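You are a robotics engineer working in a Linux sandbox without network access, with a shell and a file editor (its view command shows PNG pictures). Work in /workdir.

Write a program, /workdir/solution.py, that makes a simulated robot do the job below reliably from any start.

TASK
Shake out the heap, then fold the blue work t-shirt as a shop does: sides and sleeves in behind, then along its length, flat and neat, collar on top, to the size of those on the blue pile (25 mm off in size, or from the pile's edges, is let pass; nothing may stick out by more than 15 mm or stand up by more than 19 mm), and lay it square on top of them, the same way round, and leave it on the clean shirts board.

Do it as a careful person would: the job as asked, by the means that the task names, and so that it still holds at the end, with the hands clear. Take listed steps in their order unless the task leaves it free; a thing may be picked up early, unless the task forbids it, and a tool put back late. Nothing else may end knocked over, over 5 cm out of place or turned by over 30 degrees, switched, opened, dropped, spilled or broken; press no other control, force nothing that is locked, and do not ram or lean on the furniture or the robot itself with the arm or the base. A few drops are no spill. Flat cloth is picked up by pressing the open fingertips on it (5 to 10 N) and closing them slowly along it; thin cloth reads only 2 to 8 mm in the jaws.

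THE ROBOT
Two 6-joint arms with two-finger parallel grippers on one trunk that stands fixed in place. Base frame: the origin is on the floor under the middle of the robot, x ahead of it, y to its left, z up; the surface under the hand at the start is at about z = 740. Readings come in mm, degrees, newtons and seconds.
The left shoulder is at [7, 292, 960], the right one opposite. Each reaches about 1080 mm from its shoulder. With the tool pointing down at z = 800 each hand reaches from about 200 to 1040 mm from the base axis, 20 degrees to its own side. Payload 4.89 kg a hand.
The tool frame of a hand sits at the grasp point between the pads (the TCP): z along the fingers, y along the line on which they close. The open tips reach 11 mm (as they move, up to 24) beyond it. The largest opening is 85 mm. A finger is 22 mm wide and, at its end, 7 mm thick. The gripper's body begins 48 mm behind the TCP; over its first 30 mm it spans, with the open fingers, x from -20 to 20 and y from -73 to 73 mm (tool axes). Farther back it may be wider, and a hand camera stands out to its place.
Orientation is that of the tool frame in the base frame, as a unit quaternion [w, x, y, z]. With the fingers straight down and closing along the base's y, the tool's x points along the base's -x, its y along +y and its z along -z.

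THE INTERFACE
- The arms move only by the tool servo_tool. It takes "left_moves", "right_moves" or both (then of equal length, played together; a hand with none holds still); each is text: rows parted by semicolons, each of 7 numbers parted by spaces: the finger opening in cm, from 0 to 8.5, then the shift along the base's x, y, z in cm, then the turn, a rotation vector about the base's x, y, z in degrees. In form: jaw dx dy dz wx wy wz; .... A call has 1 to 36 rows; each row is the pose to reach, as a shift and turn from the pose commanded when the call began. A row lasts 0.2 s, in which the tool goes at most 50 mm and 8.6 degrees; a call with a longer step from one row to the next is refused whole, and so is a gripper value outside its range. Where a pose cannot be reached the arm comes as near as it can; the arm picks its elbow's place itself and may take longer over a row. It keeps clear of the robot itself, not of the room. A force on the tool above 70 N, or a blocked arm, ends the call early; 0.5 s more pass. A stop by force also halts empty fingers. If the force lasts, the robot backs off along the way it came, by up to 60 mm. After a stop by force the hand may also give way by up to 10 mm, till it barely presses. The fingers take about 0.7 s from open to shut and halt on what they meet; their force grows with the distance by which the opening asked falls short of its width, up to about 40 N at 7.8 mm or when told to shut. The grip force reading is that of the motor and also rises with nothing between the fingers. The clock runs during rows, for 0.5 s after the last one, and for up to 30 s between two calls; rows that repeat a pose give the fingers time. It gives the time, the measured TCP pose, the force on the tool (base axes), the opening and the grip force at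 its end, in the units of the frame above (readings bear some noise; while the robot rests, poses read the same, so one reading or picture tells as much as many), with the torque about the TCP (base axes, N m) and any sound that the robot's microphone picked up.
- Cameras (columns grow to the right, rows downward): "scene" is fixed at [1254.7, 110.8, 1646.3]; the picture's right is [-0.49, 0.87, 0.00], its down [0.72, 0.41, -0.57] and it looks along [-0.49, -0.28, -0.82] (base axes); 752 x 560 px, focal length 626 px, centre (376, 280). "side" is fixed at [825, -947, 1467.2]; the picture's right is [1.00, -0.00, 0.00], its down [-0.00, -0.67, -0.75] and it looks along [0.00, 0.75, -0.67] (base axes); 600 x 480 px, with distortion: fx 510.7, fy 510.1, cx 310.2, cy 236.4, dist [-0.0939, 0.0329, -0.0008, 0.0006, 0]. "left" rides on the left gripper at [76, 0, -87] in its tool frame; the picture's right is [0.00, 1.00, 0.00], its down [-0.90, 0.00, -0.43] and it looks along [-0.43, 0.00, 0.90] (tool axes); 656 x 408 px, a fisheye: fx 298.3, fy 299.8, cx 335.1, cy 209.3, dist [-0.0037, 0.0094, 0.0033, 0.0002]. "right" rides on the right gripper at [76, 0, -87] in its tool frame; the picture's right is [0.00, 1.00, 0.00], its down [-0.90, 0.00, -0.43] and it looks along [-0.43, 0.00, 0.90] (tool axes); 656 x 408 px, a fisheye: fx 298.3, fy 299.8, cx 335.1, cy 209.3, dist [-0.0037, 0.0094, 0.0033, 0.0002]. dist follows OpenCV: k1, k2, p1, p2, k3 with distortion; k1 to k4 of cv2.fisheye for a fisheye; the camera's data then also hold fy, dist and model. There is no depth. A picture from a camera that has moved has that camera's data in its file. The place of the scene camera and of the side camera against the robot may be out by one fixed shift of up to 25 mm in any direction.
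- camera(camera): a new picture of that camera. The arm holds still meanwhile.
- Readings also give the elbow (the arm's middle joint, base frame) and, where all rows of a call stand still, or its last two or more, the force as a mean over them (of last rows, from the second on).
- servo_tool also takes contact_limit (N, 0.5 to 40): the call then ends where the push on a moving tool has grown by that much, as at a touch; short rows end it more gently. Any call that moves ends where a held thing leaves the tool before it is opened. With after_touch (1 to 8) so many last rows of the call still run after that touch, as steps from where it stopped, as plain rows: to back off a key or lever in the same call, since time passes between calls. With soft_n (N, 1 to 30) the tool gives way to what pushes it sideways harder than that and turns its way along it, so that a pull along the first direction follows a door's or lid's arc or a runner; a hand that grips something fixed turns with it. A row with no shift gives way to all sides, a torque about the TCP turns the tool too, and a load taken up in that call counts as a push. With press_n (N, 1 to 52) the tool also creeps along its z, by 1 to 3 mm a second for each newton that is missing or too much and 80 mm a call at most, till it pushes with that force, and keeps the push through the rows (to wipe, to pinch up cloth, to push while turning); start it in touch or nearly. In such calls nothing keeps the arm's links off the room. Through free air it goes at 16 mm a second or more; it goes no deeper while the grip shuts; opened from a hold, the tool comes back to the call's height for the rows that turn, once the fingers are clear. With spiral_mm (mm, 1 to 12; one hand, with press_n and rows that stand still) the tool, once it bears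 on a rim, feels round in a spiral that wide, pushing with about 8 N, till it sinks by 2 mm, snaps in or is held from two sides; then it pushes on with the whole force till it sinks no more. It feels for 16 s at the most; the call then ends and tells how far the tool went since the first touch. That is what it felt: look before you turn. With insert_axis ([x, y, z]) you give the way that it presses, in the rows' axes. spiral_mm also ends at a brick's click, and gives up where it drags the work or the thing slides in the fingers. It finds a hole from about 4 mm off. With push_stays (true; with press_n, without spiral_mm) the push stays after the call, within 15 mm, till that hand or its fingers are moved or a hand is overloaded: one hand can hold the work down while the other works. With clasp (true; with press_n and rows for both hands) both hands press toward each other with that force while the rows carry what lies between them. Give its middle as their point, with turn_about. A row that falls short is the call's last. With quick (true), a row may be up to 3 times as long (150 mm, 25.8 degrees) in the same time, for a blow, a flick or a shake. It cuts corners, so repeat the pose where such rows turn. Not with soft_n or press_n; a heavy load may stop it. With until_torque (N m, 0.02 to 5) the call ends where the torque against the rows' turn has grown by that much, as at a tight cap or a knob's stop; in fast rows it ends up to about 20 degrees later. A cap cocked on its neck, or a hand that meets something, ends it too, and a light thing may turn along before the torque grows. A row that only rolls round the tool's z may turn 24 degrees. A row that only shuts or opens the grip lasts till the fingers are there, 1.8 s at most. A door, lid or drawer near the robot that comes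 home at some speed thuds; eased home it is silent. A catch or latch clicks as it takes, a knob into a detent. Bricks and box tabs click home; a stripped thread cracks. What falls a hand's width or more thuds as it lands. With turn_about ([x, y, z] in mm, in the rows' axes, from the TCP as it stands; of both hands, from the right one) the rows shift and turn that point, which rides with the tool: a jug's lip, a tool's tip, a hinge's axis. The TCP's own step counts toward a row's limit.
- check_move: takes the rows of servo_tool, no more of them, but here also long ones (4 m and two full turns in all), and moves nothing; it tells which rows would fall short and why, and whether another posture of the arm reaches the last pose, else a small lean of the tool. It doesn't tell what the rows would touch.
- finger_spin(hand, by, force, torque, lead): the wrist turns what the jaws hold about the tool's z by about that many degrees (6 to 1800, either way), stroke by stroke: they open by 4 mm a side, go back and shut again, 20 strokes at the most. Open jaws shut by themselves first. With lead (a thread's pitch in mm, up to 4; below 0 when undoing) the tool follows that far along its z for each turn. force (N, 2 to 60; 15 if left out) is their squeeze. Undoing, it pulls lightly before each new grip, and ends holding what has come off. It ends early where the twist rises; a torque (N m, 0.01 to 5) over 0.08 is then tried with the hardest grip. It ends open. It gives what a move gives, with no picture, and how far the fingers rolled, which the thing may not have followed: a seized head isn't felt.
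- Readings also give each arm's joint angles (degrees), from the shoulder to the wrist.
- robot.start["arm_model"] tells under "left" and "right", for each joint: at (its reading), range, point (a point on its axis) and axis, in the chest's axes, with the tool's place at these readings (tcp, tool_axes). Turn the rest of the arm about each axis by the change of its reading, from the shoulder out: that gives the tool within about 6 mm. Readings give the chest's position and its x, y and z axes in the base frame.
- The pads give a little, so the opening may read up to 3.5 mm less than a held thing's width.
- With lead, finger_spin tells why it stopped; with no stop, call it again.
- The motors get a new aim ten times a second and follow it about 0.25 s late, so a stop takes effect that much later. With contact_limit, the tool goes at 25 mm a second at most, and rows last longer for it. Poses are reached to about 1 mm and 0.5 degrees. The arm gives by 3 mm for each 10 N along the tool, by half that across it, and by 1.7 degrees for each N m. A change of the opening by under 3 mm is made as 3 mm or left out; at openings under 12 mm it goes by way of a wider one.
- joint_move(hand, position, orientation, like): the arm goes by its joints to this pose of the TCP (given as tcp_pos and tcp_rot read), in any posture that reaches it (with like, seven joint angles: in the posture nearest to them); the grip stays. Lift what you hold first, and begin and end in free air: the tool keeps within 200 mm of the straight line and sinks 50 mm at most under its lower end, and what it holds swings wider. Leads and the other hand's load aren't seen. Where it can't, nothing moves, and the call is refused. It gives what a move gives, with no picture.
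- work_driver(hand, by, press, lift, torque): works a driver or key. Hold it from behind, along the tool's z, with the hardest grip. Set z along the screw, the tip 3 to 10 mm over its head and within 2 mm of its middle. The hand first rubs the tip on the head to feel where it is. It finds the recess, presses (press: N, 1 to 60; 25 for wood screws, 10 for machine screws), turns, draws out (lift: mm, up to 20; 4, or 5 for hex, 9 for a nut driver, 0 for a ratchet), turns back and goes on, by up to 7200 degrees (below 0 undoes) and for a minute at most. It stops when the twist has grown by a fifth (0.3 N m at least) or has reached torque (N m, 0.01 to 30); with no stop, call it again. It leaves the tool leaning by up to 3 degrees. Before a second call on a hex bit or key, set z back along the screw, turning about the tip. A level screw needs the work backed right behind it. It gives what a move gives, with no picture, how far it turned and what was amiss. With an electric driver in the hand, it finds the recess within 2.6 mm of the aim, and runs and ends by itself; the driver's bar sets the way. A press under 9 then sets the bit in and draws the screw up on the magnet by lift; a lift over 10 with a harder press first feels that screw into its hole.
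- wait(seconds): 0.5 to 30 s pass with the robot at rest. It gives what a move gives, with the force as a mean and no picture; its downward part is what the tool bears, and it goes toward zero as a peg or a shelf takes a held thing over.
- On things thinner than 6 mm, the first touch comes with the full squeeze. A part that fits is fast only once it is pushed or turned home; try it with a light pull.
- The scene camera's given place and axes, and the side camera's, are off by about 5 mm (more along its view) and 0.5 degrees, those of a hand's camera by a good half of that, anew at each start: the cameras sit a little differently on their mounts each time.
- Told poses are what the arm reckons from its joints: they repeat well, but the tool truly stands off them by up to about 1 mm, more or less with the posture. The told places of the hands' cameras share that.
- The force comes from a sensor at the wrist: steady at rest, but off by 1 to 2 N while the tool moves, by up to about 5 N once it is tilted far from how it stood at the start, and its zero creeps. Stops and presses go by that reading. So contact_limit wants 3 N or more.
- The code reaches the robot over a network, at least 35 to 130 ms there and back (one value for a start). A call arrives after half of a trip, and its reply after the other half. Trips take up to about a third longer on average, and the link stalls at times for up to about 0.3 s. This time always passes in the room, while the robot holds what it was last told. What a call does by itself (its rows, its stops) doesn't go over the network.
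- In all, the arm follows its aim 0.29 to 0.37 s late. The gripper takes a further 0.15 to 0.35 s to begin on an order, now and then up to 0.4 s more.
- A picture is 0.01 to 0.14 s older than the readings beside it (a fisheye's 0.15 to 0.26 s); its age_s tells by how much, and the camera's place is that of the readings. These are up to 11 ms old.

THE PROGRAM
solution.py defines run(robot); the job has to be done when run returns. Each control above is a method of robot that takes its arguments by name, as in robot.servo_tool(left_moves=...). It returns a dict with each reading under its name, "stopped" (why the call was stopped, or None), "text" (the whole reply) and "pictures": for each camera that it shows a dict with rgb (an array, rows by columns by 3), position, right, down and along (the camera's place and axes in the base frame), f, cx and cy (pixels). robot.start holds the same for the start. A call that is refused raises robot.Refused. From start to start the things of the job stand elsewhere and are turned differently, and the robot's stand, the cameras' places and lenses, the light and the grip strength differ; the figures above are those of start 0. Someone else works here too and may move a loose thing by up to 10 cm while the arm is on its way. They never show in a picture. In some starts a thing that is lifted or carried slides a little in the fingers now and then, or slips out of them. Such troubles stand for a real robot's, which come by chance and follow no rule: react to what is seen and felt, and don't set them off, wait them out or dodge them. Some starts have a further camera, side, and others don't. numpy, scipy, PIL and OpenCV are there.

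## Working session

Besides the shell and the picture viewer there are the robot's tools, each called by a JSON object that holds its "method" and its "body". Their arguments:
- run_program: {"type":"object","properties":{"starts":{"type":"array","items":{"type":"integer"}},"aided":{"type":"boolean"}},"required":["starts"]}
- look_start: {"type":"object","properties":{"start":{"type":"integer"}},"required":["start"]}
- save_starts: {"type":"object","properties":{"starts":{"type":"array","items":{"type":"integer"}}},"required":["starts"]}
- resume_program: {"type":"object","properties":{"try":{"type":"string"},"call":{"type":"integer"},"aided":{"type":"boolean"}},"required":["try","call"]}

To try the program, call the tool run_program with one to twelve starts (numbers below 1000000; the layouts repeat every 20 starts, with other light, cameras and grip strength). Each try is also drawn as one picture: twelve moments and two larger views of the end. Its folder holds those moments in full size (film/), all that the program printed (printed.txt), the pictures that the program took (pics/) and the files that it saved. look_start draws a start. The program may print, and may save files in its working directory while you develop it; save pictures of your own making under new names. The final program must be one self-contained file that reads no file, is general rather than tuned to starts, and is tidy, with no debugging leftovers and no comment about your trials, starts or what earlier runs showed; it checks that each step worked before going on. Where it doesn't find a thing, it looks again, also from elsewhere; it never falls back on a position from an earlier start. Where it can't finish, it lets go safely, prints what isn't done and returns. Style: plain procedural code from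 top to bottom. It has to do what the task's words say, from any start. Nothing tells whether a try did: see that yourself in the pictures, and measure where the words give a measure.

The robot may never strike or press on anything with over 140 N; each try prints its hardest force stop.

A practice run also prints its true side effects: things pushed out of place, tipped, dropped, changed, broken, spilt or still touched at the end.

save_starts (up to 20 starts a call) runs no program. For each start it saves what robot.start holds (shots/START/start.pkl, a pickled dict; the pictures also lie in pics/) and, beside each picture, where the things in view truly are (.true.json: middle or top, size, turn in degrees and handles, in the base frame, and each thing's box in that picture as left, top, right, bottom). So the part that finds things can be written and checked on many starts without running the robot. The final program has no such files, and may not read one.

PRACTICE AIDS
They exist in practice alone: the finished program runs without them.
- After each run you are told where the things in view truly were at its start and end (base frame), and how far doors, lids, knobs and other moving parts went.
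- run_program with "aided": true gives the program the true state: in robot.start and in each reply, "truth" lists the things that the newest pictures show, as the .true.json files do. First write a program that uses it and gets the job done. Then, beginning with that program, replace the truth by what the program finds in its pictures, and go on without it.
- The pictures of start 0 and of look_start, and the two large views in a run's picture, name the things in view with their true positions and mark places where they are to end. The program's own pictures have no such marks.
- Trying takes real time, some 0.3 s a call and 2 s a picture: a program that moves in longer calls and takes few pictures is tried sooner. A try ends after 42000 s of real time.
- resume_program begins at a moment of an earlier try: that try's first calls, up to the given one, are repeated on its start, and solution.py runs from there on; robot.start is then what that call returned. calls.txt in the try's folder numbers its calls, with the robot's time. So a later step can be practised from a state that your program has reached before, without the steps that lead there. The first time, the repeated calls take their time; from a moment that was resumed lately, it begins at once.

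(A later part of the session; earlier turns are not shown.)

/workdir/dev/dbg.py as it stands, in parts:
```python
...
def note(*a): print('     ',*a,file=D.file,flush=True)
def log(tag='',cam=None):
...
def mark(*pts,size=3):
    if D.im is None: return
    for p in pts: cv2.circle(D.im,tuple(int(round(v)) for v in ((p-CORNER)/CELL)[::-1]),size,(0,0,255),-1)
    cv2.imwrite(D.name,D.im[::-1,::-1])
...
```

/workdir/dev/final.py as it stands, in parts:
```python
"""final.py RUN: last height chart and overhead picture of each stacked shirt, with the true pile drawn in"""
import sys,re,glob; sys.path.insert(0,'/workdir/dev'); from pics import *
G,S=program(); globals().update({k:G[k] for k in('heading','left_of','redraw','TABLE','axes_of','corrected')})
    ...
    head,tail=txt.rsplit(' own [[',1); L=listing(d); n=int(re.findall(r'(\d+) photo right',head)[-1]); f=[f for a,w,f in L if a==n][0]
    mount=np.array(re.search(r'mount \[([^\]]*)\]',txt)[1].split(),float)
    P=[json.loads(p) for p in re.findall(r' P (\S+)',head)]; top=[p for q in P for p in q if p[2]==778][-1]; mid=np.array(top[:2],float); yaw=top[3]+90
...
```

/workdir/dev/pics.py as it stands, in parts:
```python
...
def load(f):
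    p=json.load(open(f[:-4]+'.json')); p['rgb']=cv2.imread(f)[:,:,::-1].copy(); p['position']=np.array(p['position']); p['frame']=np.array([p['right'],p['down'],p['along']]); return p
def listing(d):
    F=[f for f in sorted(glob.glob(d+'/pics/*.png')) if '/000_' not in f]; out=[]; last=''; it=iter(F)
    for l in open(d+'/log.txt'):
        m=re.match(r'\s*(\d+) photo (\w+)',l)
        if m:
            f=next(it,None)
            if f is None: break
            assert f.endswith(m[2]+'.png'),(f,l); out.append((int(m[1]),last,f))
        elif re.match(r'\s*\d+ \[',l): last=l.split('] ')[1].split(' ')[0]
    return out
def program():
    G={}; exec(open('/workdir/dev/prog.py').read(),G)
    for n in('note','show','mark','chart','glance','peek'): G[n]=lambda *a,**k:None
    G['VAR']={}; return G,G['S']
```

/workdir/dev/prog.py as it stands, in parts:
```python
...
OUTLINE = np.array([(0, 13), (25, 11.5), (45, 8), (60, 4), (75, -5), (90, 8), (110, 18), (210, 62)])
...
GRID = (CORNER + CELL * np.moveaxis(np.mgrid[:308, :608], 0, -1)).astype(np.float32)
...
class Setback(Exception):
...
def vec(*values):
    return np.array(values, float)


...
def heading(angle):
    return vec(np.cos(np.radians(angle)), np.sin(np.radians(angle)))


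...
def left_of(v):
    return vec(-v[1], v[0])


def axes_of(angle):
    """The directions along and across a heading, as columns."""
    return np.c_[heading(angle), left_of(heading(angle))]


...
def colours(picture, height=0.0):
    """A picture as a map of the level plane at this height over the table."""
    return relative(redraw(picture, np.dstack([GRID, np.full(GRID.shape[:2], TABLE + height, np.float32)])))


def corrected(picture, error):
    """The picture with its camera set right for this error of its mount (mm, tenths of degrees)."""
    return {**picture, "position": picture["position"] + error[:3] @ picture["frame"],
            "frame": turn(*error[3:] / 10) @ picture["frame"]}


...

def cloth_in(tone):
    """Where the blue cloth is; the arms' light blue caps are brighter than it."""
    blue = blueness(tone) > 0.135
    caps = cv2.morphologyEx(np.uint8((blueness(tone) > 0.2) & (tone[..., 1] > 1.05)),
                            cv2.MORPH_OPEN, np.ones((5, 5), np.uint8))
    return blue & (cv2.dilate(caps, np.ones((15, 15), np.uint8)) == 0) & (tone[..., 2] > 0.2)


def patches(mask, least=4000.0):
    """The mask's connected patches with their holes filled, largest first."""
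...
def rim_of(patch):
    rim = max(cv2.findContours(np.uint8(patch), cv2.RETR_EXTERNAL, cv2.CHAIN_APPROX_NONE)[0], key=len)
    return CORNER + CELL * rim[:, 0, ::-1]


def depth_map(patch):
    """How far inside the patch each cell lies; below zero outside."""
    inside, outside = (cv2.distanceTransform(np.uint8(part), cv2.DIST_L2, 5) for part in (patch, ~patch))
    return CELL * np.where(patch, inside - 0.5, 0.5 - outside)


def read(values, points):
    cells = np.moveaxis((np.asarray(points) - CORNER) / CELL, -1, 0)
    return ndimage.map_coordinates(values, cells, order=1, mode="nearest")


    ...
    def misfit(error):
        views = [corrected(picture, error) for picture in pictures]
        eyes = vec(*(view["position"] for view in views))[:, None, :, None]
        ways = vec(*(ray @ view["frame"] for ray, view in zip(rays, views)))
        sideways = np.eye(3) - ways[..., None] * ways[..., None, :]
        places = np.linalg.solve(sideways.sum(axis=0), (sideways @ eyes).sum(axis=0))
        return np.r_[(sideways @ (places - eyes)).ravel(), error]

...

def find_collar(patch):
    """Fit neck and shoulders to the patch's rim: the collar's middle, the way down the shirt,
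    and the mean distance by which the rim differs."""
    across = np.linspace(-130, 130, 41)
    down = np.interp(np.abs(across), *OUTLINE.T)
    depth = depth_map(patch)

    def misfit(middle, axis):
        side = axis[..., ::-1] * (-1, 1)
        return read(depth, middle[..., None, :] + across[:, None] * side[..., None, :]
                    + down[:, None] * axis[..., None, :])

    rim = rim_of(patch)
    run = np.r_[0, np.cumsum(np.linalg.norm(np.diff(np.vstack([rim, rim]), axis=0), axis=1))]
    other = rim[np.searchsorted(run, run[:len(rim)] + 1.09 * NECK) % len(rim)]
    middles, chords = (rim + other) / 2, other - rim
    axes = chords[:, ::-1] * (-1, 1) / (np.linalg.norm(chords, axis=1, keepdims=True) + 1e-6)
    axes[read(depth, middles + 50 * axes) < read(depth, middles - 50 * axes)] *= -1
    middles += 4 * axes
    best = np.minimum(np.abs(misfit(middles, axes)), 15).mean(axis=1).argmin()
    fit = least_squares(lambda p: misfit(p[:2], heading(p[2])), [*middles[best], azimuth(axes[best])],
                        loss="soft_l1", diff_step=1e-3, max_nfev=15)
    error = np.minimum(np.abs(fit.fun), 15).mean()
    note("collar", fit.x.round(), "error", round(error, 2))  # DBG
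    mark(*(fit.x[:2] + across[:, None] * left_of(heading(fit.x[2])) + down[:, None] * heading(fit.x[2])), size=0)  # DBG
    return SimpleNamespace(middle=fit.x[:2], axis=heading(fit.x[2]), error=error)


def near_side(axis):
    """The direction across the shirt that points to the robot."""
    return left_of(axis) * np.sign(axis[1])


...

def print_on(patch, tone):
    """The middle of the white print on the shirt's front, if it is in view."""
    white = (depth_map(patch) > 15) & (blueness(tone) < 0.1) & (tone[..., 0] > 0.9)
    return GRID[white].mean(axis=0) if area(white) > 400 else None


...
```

View /workdir/v/a.png

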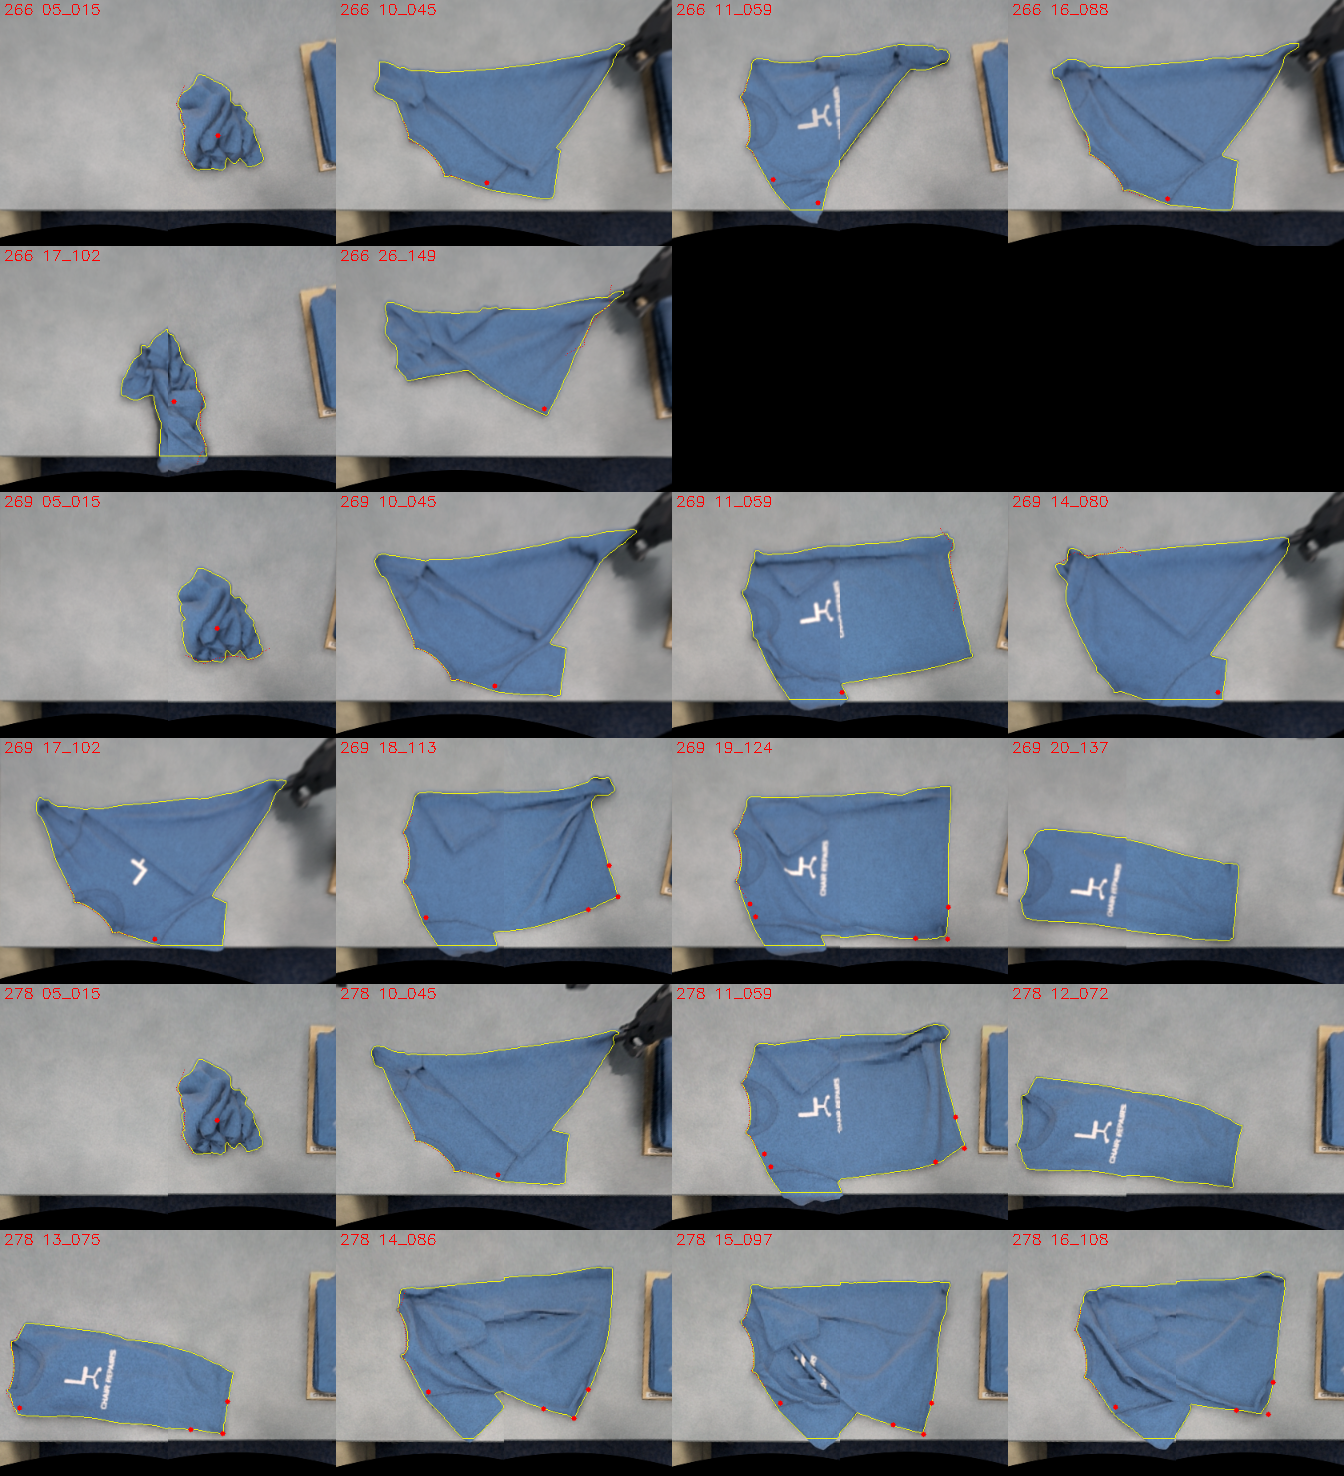

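```bash
cd /workdir; python3 - <<'E'
import glob,re
for d in sorted(glob.glob('runs/01[345]_*')):
    out=[]
    for l in open(d+'/log.txt'):
        m=re.match(r'\s+collar \[\s*(\S+)\s+(\S+)\s+(\S+?)\s*\] error (\S+)',l)
        if m: ce=m[4]; cy=m[3]
        m=re.match(r'\s+area (\d+)\S* front (\w)',l)
        if m: out.append(f"[{int(m[1])//1000}k{m[2]} e{float(ce):.1f}]")
        m=re.match(r'\s+length (\d+)',l)
        if m: out.append('L'+m[1])
        m=re.search(r'flaw (\d+)',l)
        if m: out.append('f'+m[1])
        if 'SETBACK' in l: out.append('SB')
        if 'g span' in l: out.append('FOLD'+l.split()[-1])
        if 'upend>shake' in l: out.append('up')
        if 'pinch_near_end>pinch>send' in l: out.append('near')
    k=int(d.split('start')[1]); print(d[5:],'B' if k%20 in(1,5,6,7,8,9,15,18,19) else 'A',' '.join(out[1:]))
E
```

```text
013_start220 A L707 L681 L605 f5 f7 FOLD616
013_start221 B L727 L684 L667 f4 FOLD623
013_start222 A L707 f14 f1 FOLD619
013_start223 A L708 f17 f2 FOLD611
013_start224 A L706 f12 f2 FOLD622
013_start225 B 
013_start226 B SB SB SB
013_start228 B 
013_start229 B L706 SB SB SB SB
013_start230 A L700 f17 f4 FOLD612
013_start231 A L709 f14 f6 FOLD613
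013_start232 A L705 SB L532 L659 L481 L658 L688
014_start240 A L422 L706 [219kT e1.1] [287kF e1.9] f14 [292kT e1.7] f8 FOLD612 SB [56kF e5.8] L517 L646 [101kT e5.3] SB [107kT e7.1] SB [108kF e3.9] L580 L709
014_start241 B L387 L712 [211kF e0.8] up [251kT e1.8] f30 FOLD547 SB [179kT e3.6] f68 [224kF e1.6] f16 [293kT e1.3] f4 FOLD612 SB [44kF e8.3] L446 L673 [190kT e6.3]
014_start242 A L428 L714 [220kT e1.2] up [281kF e2.1] f12 [294kT e1.9] f8 FOLD612 SB [45kF e7.8] L446 L683 [149kF e2.8] L744 SB [65kF e5.2]
014_start245 B L398 L685 [167kF e4.7] SB [164kF e5.5] SB [164kF e5.5] SB [164kF e5.6] SB [163kF e5.6] SB [164kF e5.5] SB [163kF e5.6] SB [163kF e5.5] SB [164kF e5.5] SB [164kF e5.6] SB [164kF e5.5] SB [164kF e5.5] SB [164kF e5.5] SB [164kF e5.6] SB [164kF e5.5] SB [163kF e5.5] SB [164kF e5.4] SB [164kF e5.4] SB [164kF e5.5] SB [164kF e5.7] SB [164kF e5.5] SB [163kF e3.4] f56
014_start246 B L393 L717 [216kF e0.9] up [249kT e1.5] f79 [278kF e1.7] f32 [292kT e1.5] f6 FOLD610 SB
014_start247 B L395 L720 [222kF e1.5] up [274kT e1.8] f11 FOLD601
014_start250 A L414 L708 [238kT e1.6] [285kF e2.3] f12
014_start253 A L424 L707 [230kT e1.4] [282kF e2.3] f11 [299kT e1.9] f8 FOLD613
014_start255 B L391 L728 [210kF e0.8] up [272kT e1.6] f8 FOLD589 SB [56kF e7.0] L550 L672 [161kF e4.5] L728 [233kT e1.7] L703 [89kF e2.9] L560
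014_start256 A L424 L722 [239kT e1.5] up [282kF e2.3] f10 [295kT e1.0] f7 FOLD614
014_start257 A L410 L702 [230kT e1.4] [281kF e2.3] f14 [295kT e1.3] f8 FOLD608 SB
014_start259 B L392 L720 [212kF e1.1] up [254kT e2.3] f20 FOLD572
015_start263 A L418 L708 [216kT e0.8] [294kF e1.8] f17 [294kT e1.7] f9 FOLD609
015_start264 A L423 L706 [227kT e1.1] [283kF e1.8] f9 [306kT e1.2] f1 FOLD618
015_start266 B L394 L726 [206kF e1.2] up [171kT e1.3] L656 [228kF e2.1] up SB [60kF e4.9] L521 L417 L698 [149kF e5.2]
015_start268 B L396 L732 [212kF e2.7] up [268kT e1.5] f12 FOLD591
015_start269 B L387 L730 [232kF e0.7] up [276kT e5.5] L656 [243kF e5.3] L702 [239kT e1.1] [266kF e2.3] f25 [294kT e2.3] f15 FOLD604
015_start271 A L425 L706 [224kT e1.4] [277kF e2.3] f14 [297kT e2.6] f6 FOLD614
015_start272 A L421 L705 [216kT e1.1] [286kF e2.1] f12 [299kT e2.0] f3 FOLD619
015_start273 A L421 L705 [219kT e1.2] [289kF e1.9] f9 [301kT e2.1] f2 FOLD622
015_start274 A L420 L700 [229kT e1.4] [284kF e2.2] f12 [294kT e2.0] f4 FOLD616
015_start276 A L420 L713 [233kT e1.5] [292kF e2.2] f10 [295kT e2.3] f6 FOLD616
015_start277 A L425 L706 [217kT e1.4] [286kF e1.9] f10 [294kT e2.0] f3 FOLD621
015_start278 B L395 L729 [220kF e1.2] up [277kT e1.9] f16 FOLD594 SB [177kT e1.9] f16 [257kF e4.6] f63 [254kT e1.3] f58 [255kF e0.8] f78 [239kT e1.5] L692 [119kF e4.8]
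```

```bash
cd /workdir; for d in runs/015_*; do echo -n "${d#runs/} "; grep ' T \[\[' $d/log.txt | awk '{print $3}' | uniq | tr '\n' ' '; echo; done; python3 dev/final.py 015; ls runs/015_start263; cat runs/015_start263/printed.txt | tail -5; ls shots | head -3; cat shots/0/pics/000_scene.true.json 2>/dev/null | head -c 1800
```

```text
015_start263 0.12 0.09 0.1 0.09 0.08 0.16 0.63 0.1 0.84 0.09 0.85 0.79 0.1 0.51 0.21 0.26 0.29 0.3 
015_start264 0.12 0.1 0.09 0.08 0.16 0.64 0.1 0.8 0.12 0.85 0.78 0.12 0.51 0.29 
015_start266 0.12 0.09 0.1 0.19 0.56 0.09 0.13 0.49 0.08 0.16 0.62 0.2 0.09 0.08 0.09 0.19 0.41 
015_start268 0.12 0.09 0.08 0.09 0.17 0.59 0.08 0.13 0.78 0.74 0.12 0.11 0.51 0.25 0.27 0.29 0.3 0.29 
015_start269 0.12 0.09 0.18 0.62 0.09 0.13 0.79 0.08 0.14 0.66 0.08 0.15 0.68 0.12 0.76 0.13 0.84 0.78 0.13 0.51 0.3 
015_start271 0.12 0.09 0.08 0.15 0.65 0.1 0.8 0.12 0.85 0.79 0.12 0.51 0.24 0.27 0.3 
015_start272 0.12 0.09 0.08 0.15 0.62 0.1 0.81 0.1 0.85 0.79 0.1 0.52 0.29 0.3 0.29 
015_start273 0.12 0.09 0.07 0.08 0.07 0.14 0.63 0.1 0.82 0.1 0.85 0.79 0.1 0.5 0.28 0.29 
015_start274 0.12 0.09 0.08 0.15 0.64 0.09 0.81 0.1 0.85 0.79 0.11 0.1 0.52 0.22 0.26 0.3 
015_start276 0.12 0.09 0.08 0.18 0.67 0.09 0.83 0.09 0.85 0.77 0.1 0.51 0.25 0.28 0.3 
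015_start277 0.12 0.09 0.07 0.16 0.62 0.1 0.82 0.08 0.85 0.78 0.1 0.5 0.28 0.29 
015_start278 0.12 0.09 0.1 0.18 0.59 0.09 0.13 0.79 0.77 0.16 0.15 0.5 0.14 0.72 0.16 0.72 0.18 0.71 0.14 0.68 0.1 0.21 0.31 
263 top 824.0 corners [[144, 152], [-191, 134], [-184, -131], [163, -111]] neck [167.   6.] pile est err [-1.4 -1.6] 0.8 ('371', '287')
264 top 822.0 corners [[141, 147], [-177, 138], [-184, -135], [166, -120]] neck [170.  -6.] pile est err [-2.5  0.3] 0.4 ('369', '287')
268 top 823.0 corners [[159, 112], [-179, 114], [-177, -140], [149, -170]] neck [173. -37.] pile est err [ 0.9 -1.3] 0.6 ('373', '289')
269 top 825.0 corners [[166, 130], [-179, 127], [-174, -136], [151, -151]] neck [185.  -8.] pile est err [ 0.2 -1.3] 0.5 ('370', '288')
271 top 824.0 corners [[151, 143], [-184, 133], [-176, -132], [164, -123]] neck [171.  -1.] pile est err [-1.7  0.4] 0.7 ('369', '287')
272 top 821.0 corners [[148, 135], [-192, 138], [-185, -139], [156, -127]] neck [163. -10.] pile est err [-2.  -2.4] 0.3 ('369', '288')
273 top 825.0 corners [[147, 145], [-185, 139], [-184, -125], [163, -125]] neck [166.  -2.] pile est err [ 1.2 -2.2] -0.1 ('371', '287')
274 top 824.0 corners [[153, 139], [-173, 144], [-173, -131], [153, -142]] neck [172. -12.] pile est err [1.6 1.4] 0.7 ('373', '289')
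276 top 825.0 corners [[162, 129], [-179, 134], [-174, -139], [167, -121]] neck [171. -13.] pile est err [ 0.2 -2.1] 0.2 ('370', '287')
277 top 822.0 corners [[144, 148], [-186, 131], [-179, -132], [164, -131]] neck [169.  -6.] pile est err [2.9 0.4] 0.3 ('372', '287')
calls.txt
film
film.png
high03_012.png
high14_088.png
high19_131.png
high20_143.png
high21_155.png
high22_168.png
log.txt
map01_002.png
map02_004.png
map04_012.png
map05_015.png
map10_045.png
map11_056.png
map12_067.png
map13_080.png
map15_090.png
map16_097.png
map17_104.png
map18_109.png
map23_171.png
map24_178.png
map25_185.png
pics
printed.txt
solution.py
tip06_022.png
tip07_024.png
tip08_033.png
tip09_035.png
The shirt lies folded on the pile.
0
1
10
{"time_s": 0.0, "things": [{"name": "clean shirts board", "top": [945.0, -379.0, 781.0], "size": [300.0, 390.0], "yaw": -76.0}, {"name": "blue work t-shirt", "centre": [823.0, 37.0, 784.0], "corners": [[889.0, 182.0, 747.0], [715.0, 109.0, 750.0], [760.0, -38.0, 801.0], [913.0, -33.0, 743.0]], "top_z": 884.0, "own_corners": [[917.0, 45.0, 743.0], [813.0, 19.0, 742.0], [904.0, 162.0, 752.0], [892.0, -22.0, 741.0]], "lies_open": 0.12, "neck": [714.0, 69.0, 744.0], "box": [406, 292, 554, 464]}, {"name": "folded work t-shirt", "centre": [936.0, -378.0, 778.0], "size": [286.0, 372.0, 20.0], "yaw": -74.0, "tilt": 0, "foot_top_z": [769.0, 788.0], "box": [94, 220, 322, 430]}]}
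```

```bash
cd /workdir; cp dev/prog.py dev/prog_015.py; cat > /tmp/states.py <<'E'
import sys,re,glob,pickle; sys.path.insert(0,'/workdir/dev'); from pics import *
G,S=program(); globals().update({k:G[k] for k in('colours','corrected','patches','cloth_in','GRID','print_on')})
out=[]
for d in sorted(glob.glob('/workdir/runs/01[45]_*')):
    txt=open(d+'/log.txt').read(); lines=txt.split('\n')
    edge,clear=map(float,re.search(r'edge (\S+) top \S+ clear (\S+)',txt).groups())
    mount=np.array(re.search(r'mount \[([^\]]*)\]',txt)[1].split(),float)
    try: L={n:f for n,w,f in listing(d)}
    except AssertionError: print('skip',d); continue
    cur=[];T=None;prev=None
    for l in lines:
        m=re.match(r'\s*(\d+) photo (\w+)',l)
        if m: cur.append((int(m[1]),m[2]))
        elif re.match(r'\s*\d+ \[',l): cur=[]
        elif ' T [[' in l: T=np.array(json.loads(l.split('T ')[1].split(' ')[0]))
        elif re.match(r'\s+collar \[',l) and cur and all(n in L for n,h in cur):
            maps=[colours(corrected(load(L[n]),mount if h=='right' else np.zeros(6))) for n,h in cur]
            hy=max(-90,clear+30); ys=np.array([hy+540,hy+110]) if len(cur)==2 else np.array([hy+470])
            nearer=np.abs(GRID[...,1:]-ys).argmin(axis=-1); tone=np.where(nearer[...,None]==0,maps[0],maps[-1])
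            on=(GRID[...,0]>edge+3)
            f=patches(cloth_in(tone)&on&(GRID[...,1]>clear))
            if f and (prev is None or (f[0]^prev).sum()>400):
                out.append(dict(name=f'{d[-3:]}_{cur[0][0]}',patch=f[0],img=np.uint8(np.clip(tone*160,0,255)),edge=edge,hem_y=hy,T=T,held=len(cur)==1,front=print_on(f[0],tone) is not None)); prev=f[0]
pickle.dump(out,open('/tmp/states.pkl','wb')); print(len(out))
E
python3 /tmp/states.py
```

```text
Traceback (most recent call last):
  File "/tmp/states.py", line 7, in <module>
    mount=np.array(re.search(r'mount \[([^\]]*)\]',txt)[1].split(),float)
                   ~~~~~~~~~~~~~~~~~~~~~~~~~~~~~~~~~~~~^^^
TypeError: 'NoneType' object is not subscriptable
```

```bash
cd /workdir; sed -i "s/mount=np.array(re.search(r'mount \\\\\[(\[^\\\\\]\]\*)\\\\\]',txt)\[1\].split(),float)/mm=re.search(r'mount \\\\[([^\\\\]]*)\\\\]',txt); mount=np.array(mm[1].split(),float) if mm else np.zeros(6)/" /tmp/states.py; grep -n mount /tmp/states.py | head -3; python3 /tmp/states.py
```

```text
7:    mm=re.search(r'mount \[([^\]]*)\]',txt); mount=np.array(mm[1].split(),float) if mm else np.zeros(6)
17:            maps=[colours(corrected(load(L[n]),mount if h=='right' else np.zeros(6))) for n,h in cur]
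116
```

```bash
cd /workdir; python3 - <<'E'
import re
s=open('dev/prog.py').read()
old=s[s.index("    middles += 4 * axes\n"):s.index("    fit = least_squares(lambda p: misfit(p[:2], heading(p[2]))")]
new='''    middles += 4 * axes
    elsewhere = (axes[:, 1] > -0.4) | (middles[:, 1] < S.hem_y + 400)
    best = (np.minimum(np.abs(misfit(middles, axes)), 15).mean(axis=1) + 99 * elsewhere).argmin()
'''
s=s.replace(old,new)
open('/tmp/prog_c.py','w').write(s)
E
cat > /tmp/c.py <<'E'
import sys,pickle; sys.path.insert(0,'/workdir/dev'); from pics import *
G,S=program(); H={}; exec(open('/tmp/prog_c.py').read(),H)
for n in('note','show','mark'): H[n]=lambda *a,**k:None
for s in pickle.load(open('/tmp/states.pkl','rb')):
    for g in (G,H): g['S'].hem_y=s['hem_y']; g['S'].edge=s['edge']
    if G['area'](s['patch'])<110000: continue
    a,b=G['find_collar'](s['patch']),H['find_collar'](s['patch'])
    da,db=[np.linalg.norm(c.middle-s['T'][4,:2]) for c in (a,b)]
    if da>25 or db>25 or b.error>2.8: print(s['name'],'held' if s['held'] else '    ',int(G['area'](s['patch'])/1000),s['front'],f'free e{a.error:.1f} d{da:.0f} | restricted e{b.error:.1f} d{db:.0f}',b.middle.round(),round(G['azimuth'](b.axis)),'neck',s['T'][4])
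E
python3 /tmp/c.py
```

```text
241_82      179 True free e3.6 d18 | restricted e3.6 d18 [813. 691.] -107 neck [804 675 742]
241_259 held 190 True free e6.3 d557 | restricted e5.4 d57 [885. 535.] -48 neck [941 541 747]
242_212 held 149 False free e2.8 d99 | restricted e6.5 d102 [882. 514.] -35 neck [980 540 769]
245_53 held 167 False free e4.7 d675 | restricted e3.4 d116 [921. 559.] -74 neck [1037  569  758]
245_61      164 False free e5.5 d289 | restricted e3.4 d117 [921. 558.] -74 neck [1037  569  758]
255_203 held 161 False free e4.5 d553 | restricted e3.9 d54 [873. 522.] -55 neck [926 525 756]
255_225 held 233 True free e1.7 d13 | restricted e5.5 d461 [839. 493.] -50 neck [724  47 742]
266_149 held 149 False free e5.2 d614 | restricted e3.9 d117 [935. 589.] -73 neck [831 536 742]
269_58      276 True free e5.5 d663 | restricted e6.7 d336 [592. 309.] -3 neck [855 518 744]
269_80 held 243 False free e5.3 d393 | restricted e7.9 d84 [629. 399.] -27 neck [671 472 742]
278_85      257 False free e4.6 d15 | restricted e4.6 d15 [924. 554.] -83 neck [923 539 746]
278_140 held 119 False free e4.8 d132 | restricted e5.7 d582 [938. 463.] -32 neck [1071 -103  762]
```

```bash
cd /workdir; cat > /tmp/c2.py <<'E'
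import sys,pickle; sys.path.insert(0,'/workdir/dev'); from pics import *
G,S=program()
t=[]
for s in pickle.load(open('/tmp/states.pkl','rb')):
    if s['name'] in('269_58','269_80','278_58','268_58','276_55','245_53'):
        im=s['img'][...,::-1].copy(); im=cv2.resize(im,None,fx=2,fy=2,interpolation=cv2.INTER_CUBIC)
        c=cv2.findContours(np.uint8(s['patch']),0,1)[0]; cv2.drawContours(im,[k*2 for k in c],-1,(0,255,255),1)
        for p in s['T']: cv2.circle(im,tuple(int(v) for v in ((p[:2]-G['CORNER'])/1.25)[::-1]),3,(0,0,255),-1)
        im=im[:560,440:1160][::-1,::-1].copy(); cv2.putText(im,s['name'],(3,14),0,.6,(0,0,255),2); t.append(im)
t+=[t[0]*0]*(len(t)%2)
cv2.imwrite('v/a.png',np.vstack([np.hstack(t[i:i+2]) for i in range(0,len(t),2)]))
E
python3 /tmp/c2.py
```

```text
(no output)
```

View /workdir/v/a.png

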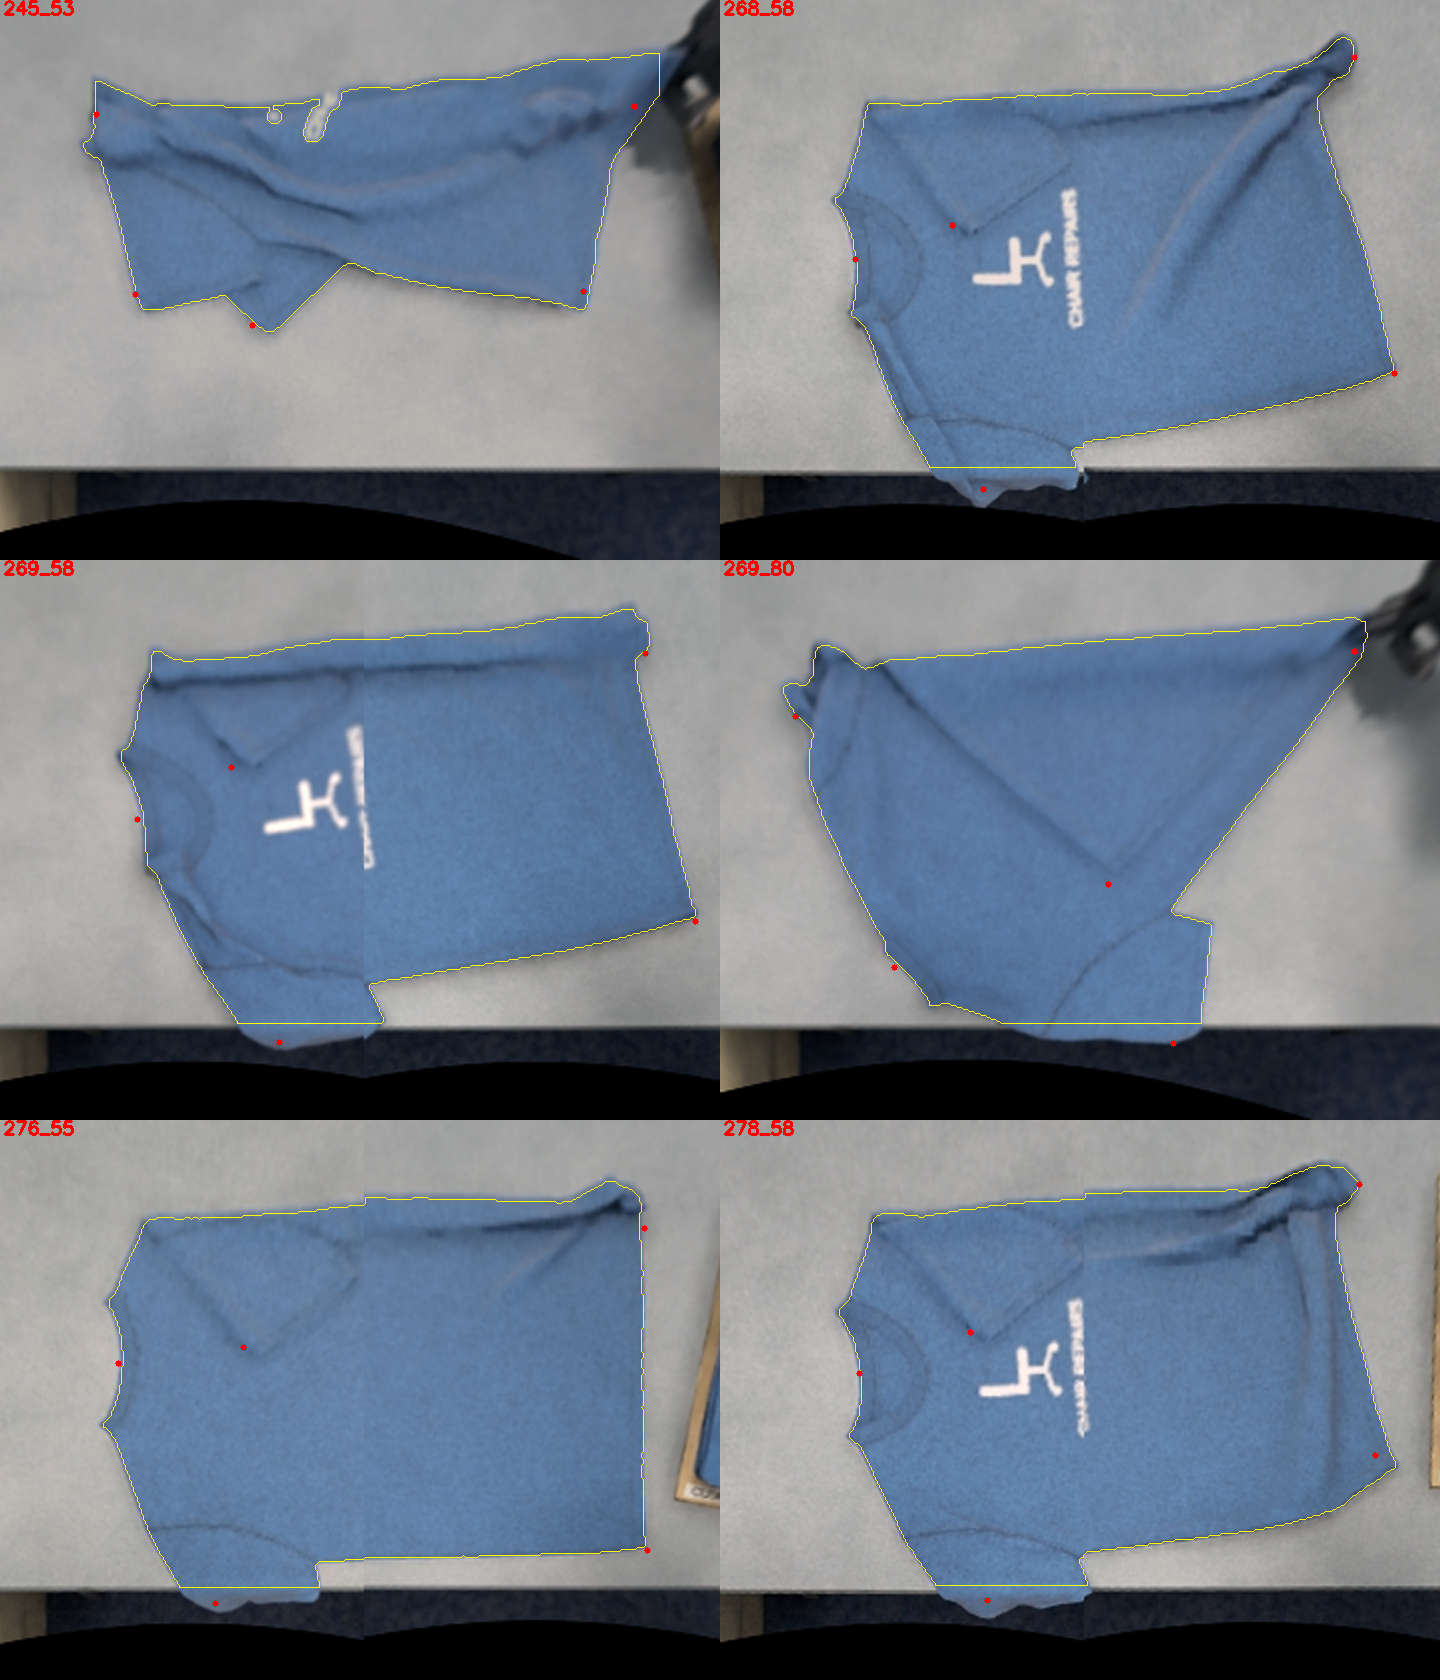

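```bash
cd /workdir; python3 - <<'E'
import re
s=open('dev/prog.py').read()
old=s[s.index("def find_collar(patch):"):s.index("def near_side(axis):")]
new='''def find_collar(patch):
    """Fit neck and shoulders to the patch's rim: the collar's middle, the way down the shirt, and
    the mean distance by which the rim differs. None unless the collar lies at the left end."""
    across = np.linspace(-130, 130, 41)
    down = np.interp(np.abs(across), *OUTLINE.T)
    depth = depth_map(patch)

    def misfit(middle, angle):
        return read(depth, middle[..., None, :] + np.c_[down, across] @ axes_of(angle).T)

    def on_left(middle, angle):
        return (middle[..., 1] > S.hem_y + 400) & (heading(angle)[1] < -0.4)

    rim, guesses = rim_of(patch)[::2], []
    for angle in range(-180, 180, 5):
        middles = rim - 10 * heading(angle)
        errors = np.minimum(np.abs(misfit(middles, angle)), 15).mean(axis=1) - 2.5 * on_left(middles, angle)
        guesses.append((errors.min(), *middles[errors.argmin()], angle))
    fit = least_squares(lambda p: misfit(p[:2], p[2]), min(guesses)[1:], loss="soft_l1", diff_step=1e-3, max_nfev=15)
    collar = SimpleNamespace(middle=fit.x[:2], axis=heading(fit.x[2]), error=np.minimum(np.abs(fit.fun), 15).mean())
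    note("collar", fit.x.round(), "error", round(collar.error, 2))  # DBG
    mark(*(fit.x[:2] + across[:, None] * left_of(heading(fit.x[2])) + down[:, None] * heading(fit.x[2])), size=0)  # DBG
    return collar


'''
s=s.replace(old,new)
open('/tmp/prog_c.py','w').write(s)
E
sed -i 's/if da>25 or db>25 or b.error>2.8/if da>25 or db>25 or b.error>2.8 or abs(a.error-b.error)>0.15/' /tmp/c.py; time python3 /tmp/c.py
```

```text
240_55      287 False free e1.9 d9 | restricted e3.8 d166 [700. 507.] -67 neck [864 531 742]
240_66      292 True free e1.7 d13 | restricted e3.9 d158 [708. 524.] -70 neck [865 544 742]
241_58      251 True free e1.8 d14 | restricted e3.8 d157 [701. 468.] -61 neck [853 507 742]
241_82      179 True free e3.6 d18 | restricted e3.6 d18 [813. 691.] -107 neck [804 675 742]
241_93      224 False free e1.6 d16 | restricted e4.0 d267 [702. 433.] -51 neck [947 539 742]
241_259 held 190 True free e6.3 d557 | restricted e4.3 d142 [817. 473.] -49 neck [941 541 747]
242_58      281 False free e2.1 d7 | restricted e3.4 d160 [710. 502.] -69 neck [869 525 742]
242_69      294 True free e1.9 d10 | restricted e4.2 d154 [709. 549.] -73 neck [862 560 742]
242_212 held 149 False free e2.8 d99 | restricted e4.1 d286 [750. 370.] -39 neck [980 540 769]
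245_53 held 167 False free e4.7 d675 | restricted e3.4 d116 [922. 559.] -74 neck [1037  569  758]
245_61      164 False free e5.5 d289 | restricted e3.4 d111 [927. 560.] -74 neck [1037  569  758]
246_58      249 True free e1.5 d9 | restricted e3.7 d154 [714. 480.] -65 neck [865 512 742]
246_69      278 False free e1.7 d10 | restricted e4.0 d153 [754. 478.] -70 neck [906 493 742]
246_80      292 True free e1.5 d10 | restricted e3.9 d149 [730. 532.] -71 neck [878 547 742]
247_58      274 True free e1.8 d16 | restricted e3.6 d164 [709. 500.] -66 neck [871 525 742]
250_45 held 238 True free e1.6 d14 | restricted e3.6 d158 [815. 547.] -60 neck [702 436 742]
250_55      285 False free e2.3 d16 | restricted e3.7 d152 [718. 519.] -69 neck [869 530 742]
253_45 held 230 True free e1.4 d19 | restricted e3.9 d155 [803. 548.] -62 neck [695 437 742]
253_55      282 False free e2.3 d15 | restricted e4.0 d169 [710. 530.] -71 neck [879 534 742]
255_58      272 True free e1.6 d17 | restricted e3.5 d159 [709. 497.] -65 neck [866 522 742]
255_203 held 161 False free e4.5 d553 | restricted e3.9 d58 [868. 519.] -54 neck [926 525 756]
255_225 held 233 True free e1.7 d13 | restricted e5.2 d576 [946. 579.] -54 neck [724  47 742]
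256_45 held 239 True free e1.5 d12 | restricted e3.6 d153 [793. 550.] -60 neck [683 444 742]
256_58      282 False free e2.3 d9 | restricted e3.7 d153 [737. 528.] -75 neck [890 535 742]
257_45 held 230 True free e1.4 d15 | restricted e4.1 d174 [843. 558.] -65 neck [713 442 742]
257_55      281 False free e2.3 d17 | restricted e3.9 d163 [710. 512.] -66 neck [872 531 742]
259_58      254 True free e2.3 d13 | restricted e3.7 d163 [742. 517.] -75 neck [905 526 742]
263_45 held 216 True free e0.8 d9 | restricted e3.5 d153 [810. 540.] -61 neck [697 438 742]
263_55      294 False free e1.8 d9 | restricted e3.7 d156 [701. 517.] -69 neck [855 538 742]
264_45 held 227 True free e1.1 d13 | restricted e3.5 d157 [809. 542.] -60 neck [698 431 742]
264_55      283 False free e1.8 d16 | restricted e3.5 d150 [717. 516.] -68 neck [867 533 742]
266_149 held 149 False free e5.2 d614 | restricted e3.9 d117 [935. 589.] -73 neck [831 536 742]
269_58      276 True free e5.5 d663 | restricted e2.7 d4 [855. 522.] -79 neck [855 518 744]
269_80 held 243 False free e5.3 d393 | restricted e4.0 d89 [747. 519.] -61 neck [671 472 742]
269_112      266 False free e2.3 d10 | restricted e3.8 d153 [721. 517.] -69 neck [872 536 742]
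269_123      294 True free e2.3 d10 | restricted e4.1 d165 [708. 532.] -70 neck [872 550 742]
271_45 held 224 True free e1.4 d16 | restricted e3.9 d165 [829. 551.] -64 neck [707 440 742]
271_55      277 False free e2.3 d11 | restricted e3.6 d158 [714. 514.] -69 neck [871 532 742]
271_66      297 True free e2.6 d10 | restricted e4.3 d159 [714. 553.] -72 neck [873 563 742]
272_45 held 216 True free e1.1 d10 | restricted e3.7 d157 [835. 546.] -63 neck [716 443 742]
272_55      286 False free e2.1 d7 | restricted e3.7 d155 [715. 510.] -68 neck [869 535 742]
272_66      299 True free e2.0 d7 | restricted e3.9 d151 [736. 539.] -71 neck [886 559 742]
273_45 held 219 True free e1.2 d14 | restricted e4.0 d161 [812. 544.] -60 neck [699 430 742]
273_55      289 False free e1.9 d14 | restricted e3.6 d155 [720. 514.] -68 neck [874 531 742]
273_66      301 True free e2.1 d16 | restricted e4.1 d161 [716. 542.] -70 neck [877 554 742]
274_45 held 229 True free e1.3 d10 | restricted e3.9 d152 [815. 534.] -61 neck [705 430 742]
274_55      284 False free e2.2 d11 | restricted e3.8 d166 [708. 507.] -66 neck [872 533 742]
274_66      294 True free e2.0 d11 | restricted e3.9 d151 [729. 538.] -72 neck [879 554 742]
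276_45 held 233 True free e1.5 d11 | restricted e3.8 d155 [805. 547.] -61 neck [692 441 742]
276_55      292 False free e2.2 d11 | restricted e3.9 d166 [709. 529.] -71 neck [875 542 742]
276_66      295 True free e2.3 d11 | restricted e4.3 d158 [702. 534.] -70 neck [859 550 742]
277_45 held 217 True free e1.4 d20 | restricted e3.8 d152 [813. 540.] -61 neck [708 430 742]
277_55      286 False free e1.9 d17 | restricted e3.6 d158 [710. 522.] -70 neck [868 532 742]
277_66      294 True free e2.0 d17 | restricted e4.1 d157 [703. 532.] -70 neck [860 545 742]
278_45 held 220 False free e1.2 d15 | restricted e3.7 d160 [836. 552.] -60 neck [726 436 742]
278_58      277 True free e1.9 d15 | restricted e3.7 d162 [702. 491.] -65 neck [863 515 742]
278_85      257 False free e4.6 d15 | restricted e3.4 d278 [664. 436.] -47 neck [923 539 746]
278_140 held 119 False free e4.8 d132 | restricted e4.5 d631 [966. 519.] -26 neck [1071 -103  762]
real	0m6.942s
user	0m7.007s
sys	0m0.180s
```

```bash
cd /workdir; python3 - <<'E'
import re
s=open('dev/prog.py').read()
old=s[s.index("def find_collar(patch):"):s.index("def near_side(axis):")]
new='''def find_collar(patch):
    """Fit neck and shoulders to the patch's rim: the collar's middle and the way down the shirt.
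    None if nothing fits better than a straight edge would, or if it is not at the left end."""
    across = np.linspace(-130, 130, 41)
    shape = np.c_[np.interp(np.abs(across), *OUTLINE.T), across]
    depth, rim = depth_map(patch), rim_of(patch)

    def misfit(middle, angle):
        return read(depth, middle[..., None, :] + shape @ axes_of(angle).T)

    def error(middle, angle):
        return np.minimum(np.abs(misfit(middle, angle)), 15).mean(axis=-1)

    guesses = []
    for angle in range(-180, 0, 3):
        middles = np.vstack([rim - dip * heading(angle) for dip in (11, 14)])
        errors = error(middles, angle) + 99 * (middles[:, 1] < S.hem_y + 400)
        guesses.append((errors.min(), *middles[errors.argmin()], angle))
    fits = [least_squares(lambda p: misfit(p[:2], p[2]), guess[1:], loss="soft_l1", diff_step=1e-3, max_nfev=15).x
            for guess in sorted(guesses)[:12]]
    *middle, angle = min(fits, key=lambda p: error(p[:2], p[2]))
    note("collar", vec(*middle, angle).round(), "error", round(error(vec(*middle), angle), 2))  # DBG
    mark(*(middle + shape @ axes_of(angle).T), size=0)  # DBG
    return SimpleNamespace(middle=vec(*middle), axis=heading(angle), error=error(vec(*middle), angle))


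'''
s=s.replace(old,new)
open('/tmp/prog_c.py','w').write(s)
E
sed -i 's/b.error>2.8 or/b.error>2.4 or/' /tmp/c.py; time python3 /tmp/c.py
```

```text
241_82      179 True free e3.6 d18 | restricted e3.6 d18 [813. 691.] -107 neck [804 675 742]
241_259 held 190 True free e6.3 d557 | restricted e4.1 d198 [1064.  385.] -1 neck [941 541 747]
242_212 held 149 False free e2.8 d99 | restricted e3.4 d180 [998. 361.] -4 neck [980 540 769]
245_53 held 167 False free e4.7 d675 | restricted e2.9 d149 [1039.  420.] -3 neck [1037  569  758]
245_61      164 False free e5.5 d289 | restricted e3.0 d152 [1041.  417.] -3 neck [1037  569  758]
255_203 held 161 False free e4.5 d553 | restricted e3.9 d58 [868. 519.] -54 neck [926 525 756]
255_225 held 233 True free e1.7 d13 | restricted e3.9 d574 [1062.  510.] -175 neck [724  47 742]
266_149 held 149 False free e5.2 d614 | restricted e3.9 d229 [1034.  431.] -3 neck [831 536 742]
268_45 held 212 False free e2.7 d17 | restricted e2.7 d17 [705. 458.] -46 neck [715 444 742]
269_58      276 True free e5.5 d663 | restricted e2.7 d4 [855. 522.] -79 neck [855 518 744]
269_80 held 243 False free e5.3 d393 | restricted e3.5 d381 [1050.  428.] 2 neck [671 472 742]
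271_66      297 True free e2.6 d10 | restricted e2.6 d10 [873. 573.] -91 neck [873 563 742]
278_85      257 False free e4.6 d15 | restricted e3.4 d276 [666. 439.] -47 neck [923 539 746]
278_140 held 119 False free e4.8 d132 | restricted e4.3 d603 [1058.  500.] -179 neck [1071 -103  762]
real	0m21.557s
user	0m21.621s
sys	0m0.160s
```

```bash
cd /workdir; cat > /tmp/c3.py <<'E'
import sys,pickle; sys.path.insert(0,'/workdir/dev'); from pics import *
np.set_printoptions(linewidth=220,precision=1,suppress=True)
G,S=program(); R={True:[],False:[]}
across=np.linspace(-130,130,41); shape=np.c_[np.interp(np.abs(across),*G['OUTLINE'].T),across]
for s in pickle.load(open('/tmp/states.pkl','rb')):
    if G['area'](s['patch'])<195000: continue
    a=G['find_collar'](s['patch'])
    if a.error<3: R[s['held']].append(G['read'](G['depth_map'](s['patch']),a.middle+shape@G['axes_of'](G['azimuth'](a.axis)).T))
print(across)
for k,r in R.items(): r=np.array(r); print(k,len(r)); print(r.mean(0)); print(r.std(0)); print(np.sort(np.abs(r).mean(1))[-6:],np.sort(np.abs(r-(r.mean(0)+r.mean(0)[::-1])/2).mean(1))[-6:])
E
python3 /tmp/c3.py
```

```text
[-130.  -123.5 -117.  -110.5 -104.   -97.5  -91.   -84.5  -78.   -71.5  -65.   -58.5  -52.   -45.5  -39.   -32.5  -26.   -19.5  -13.    -6.5    0.     6.5   13.    19.5   26.    32.5   39.    45.5   52.    58.5   65.
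   71.5   78.    84.5   91.    97.5  104.   110.5  117.   123.5  130. ]
True 26
[ 1.2  1.1  1.   1.   0.7  0.8  1.5  2.8  2.4 -0.5 -0.8 -0.1 -0.4 -0.5 -0.8 -1.  -0.8 -1.1 -1.3 -1.4 -1.2 -1.3 -1.1 -1.  -0.6 -0.9 -0.7 -0.4 -0.3 -0.  -0.9 -0.5  1.6  1.7  0.9  1.2  1.3  1.4  1.2  1.1  1. ]
[1.8 1.6 1.4 1.3 1.  1.1 1.5 1.6 0.8 0.9 0.6 0.6 0.6 0.8 0.8 0.8 1.  1.  1.  0.9 0.8 0.8 0.7 0.9 0.8 0.9 0.8 0.7 0.8 1.1 1.6 2.1 2.  0.9 0.7 1.4 1.6 1.9 2.2 2.2 2.3]
[1.5 1.5 1.6 1.7 2.1 2.7] [0.9 0.9 1.  1.5 2.2 2.9]
False 43
[ 4.   3.5  3.   2.5  1.9  1.2  1.   1.1  1.2 -0.  -0.3 -0.  -0.8 -0.9 -1.5 -1.7 -1.6 -1.8 -2.1 -2.4 -2.2 -2.2 -1.8 -1.5 -1.3 -1.2 -1.1 -0.7 -0.2  0.5  0.  -0.   1.   1.4  1.6  1.5  2.   2.8  2.9  2.9  2.9]
[1.9 1.7 1.5 1.4 1.3 1.4 1.7 2.1 2.  1.1 0.7 0.6 0.6 0.8 0.8 1.  0.9 1.  1.2 1.1 1.2 1.2 1.1 1.  1.1 1.  1.1 1.  0.9 0.8 1.1 1.5 1.5 1.8 1.2 1.3 1.6 1.9 2.2 2.8 3.4]
[2.3 2.3 2.3 2.3 2.3 2.6] [1.6 1.7 1.7 2.1 2.3 2.7]
```

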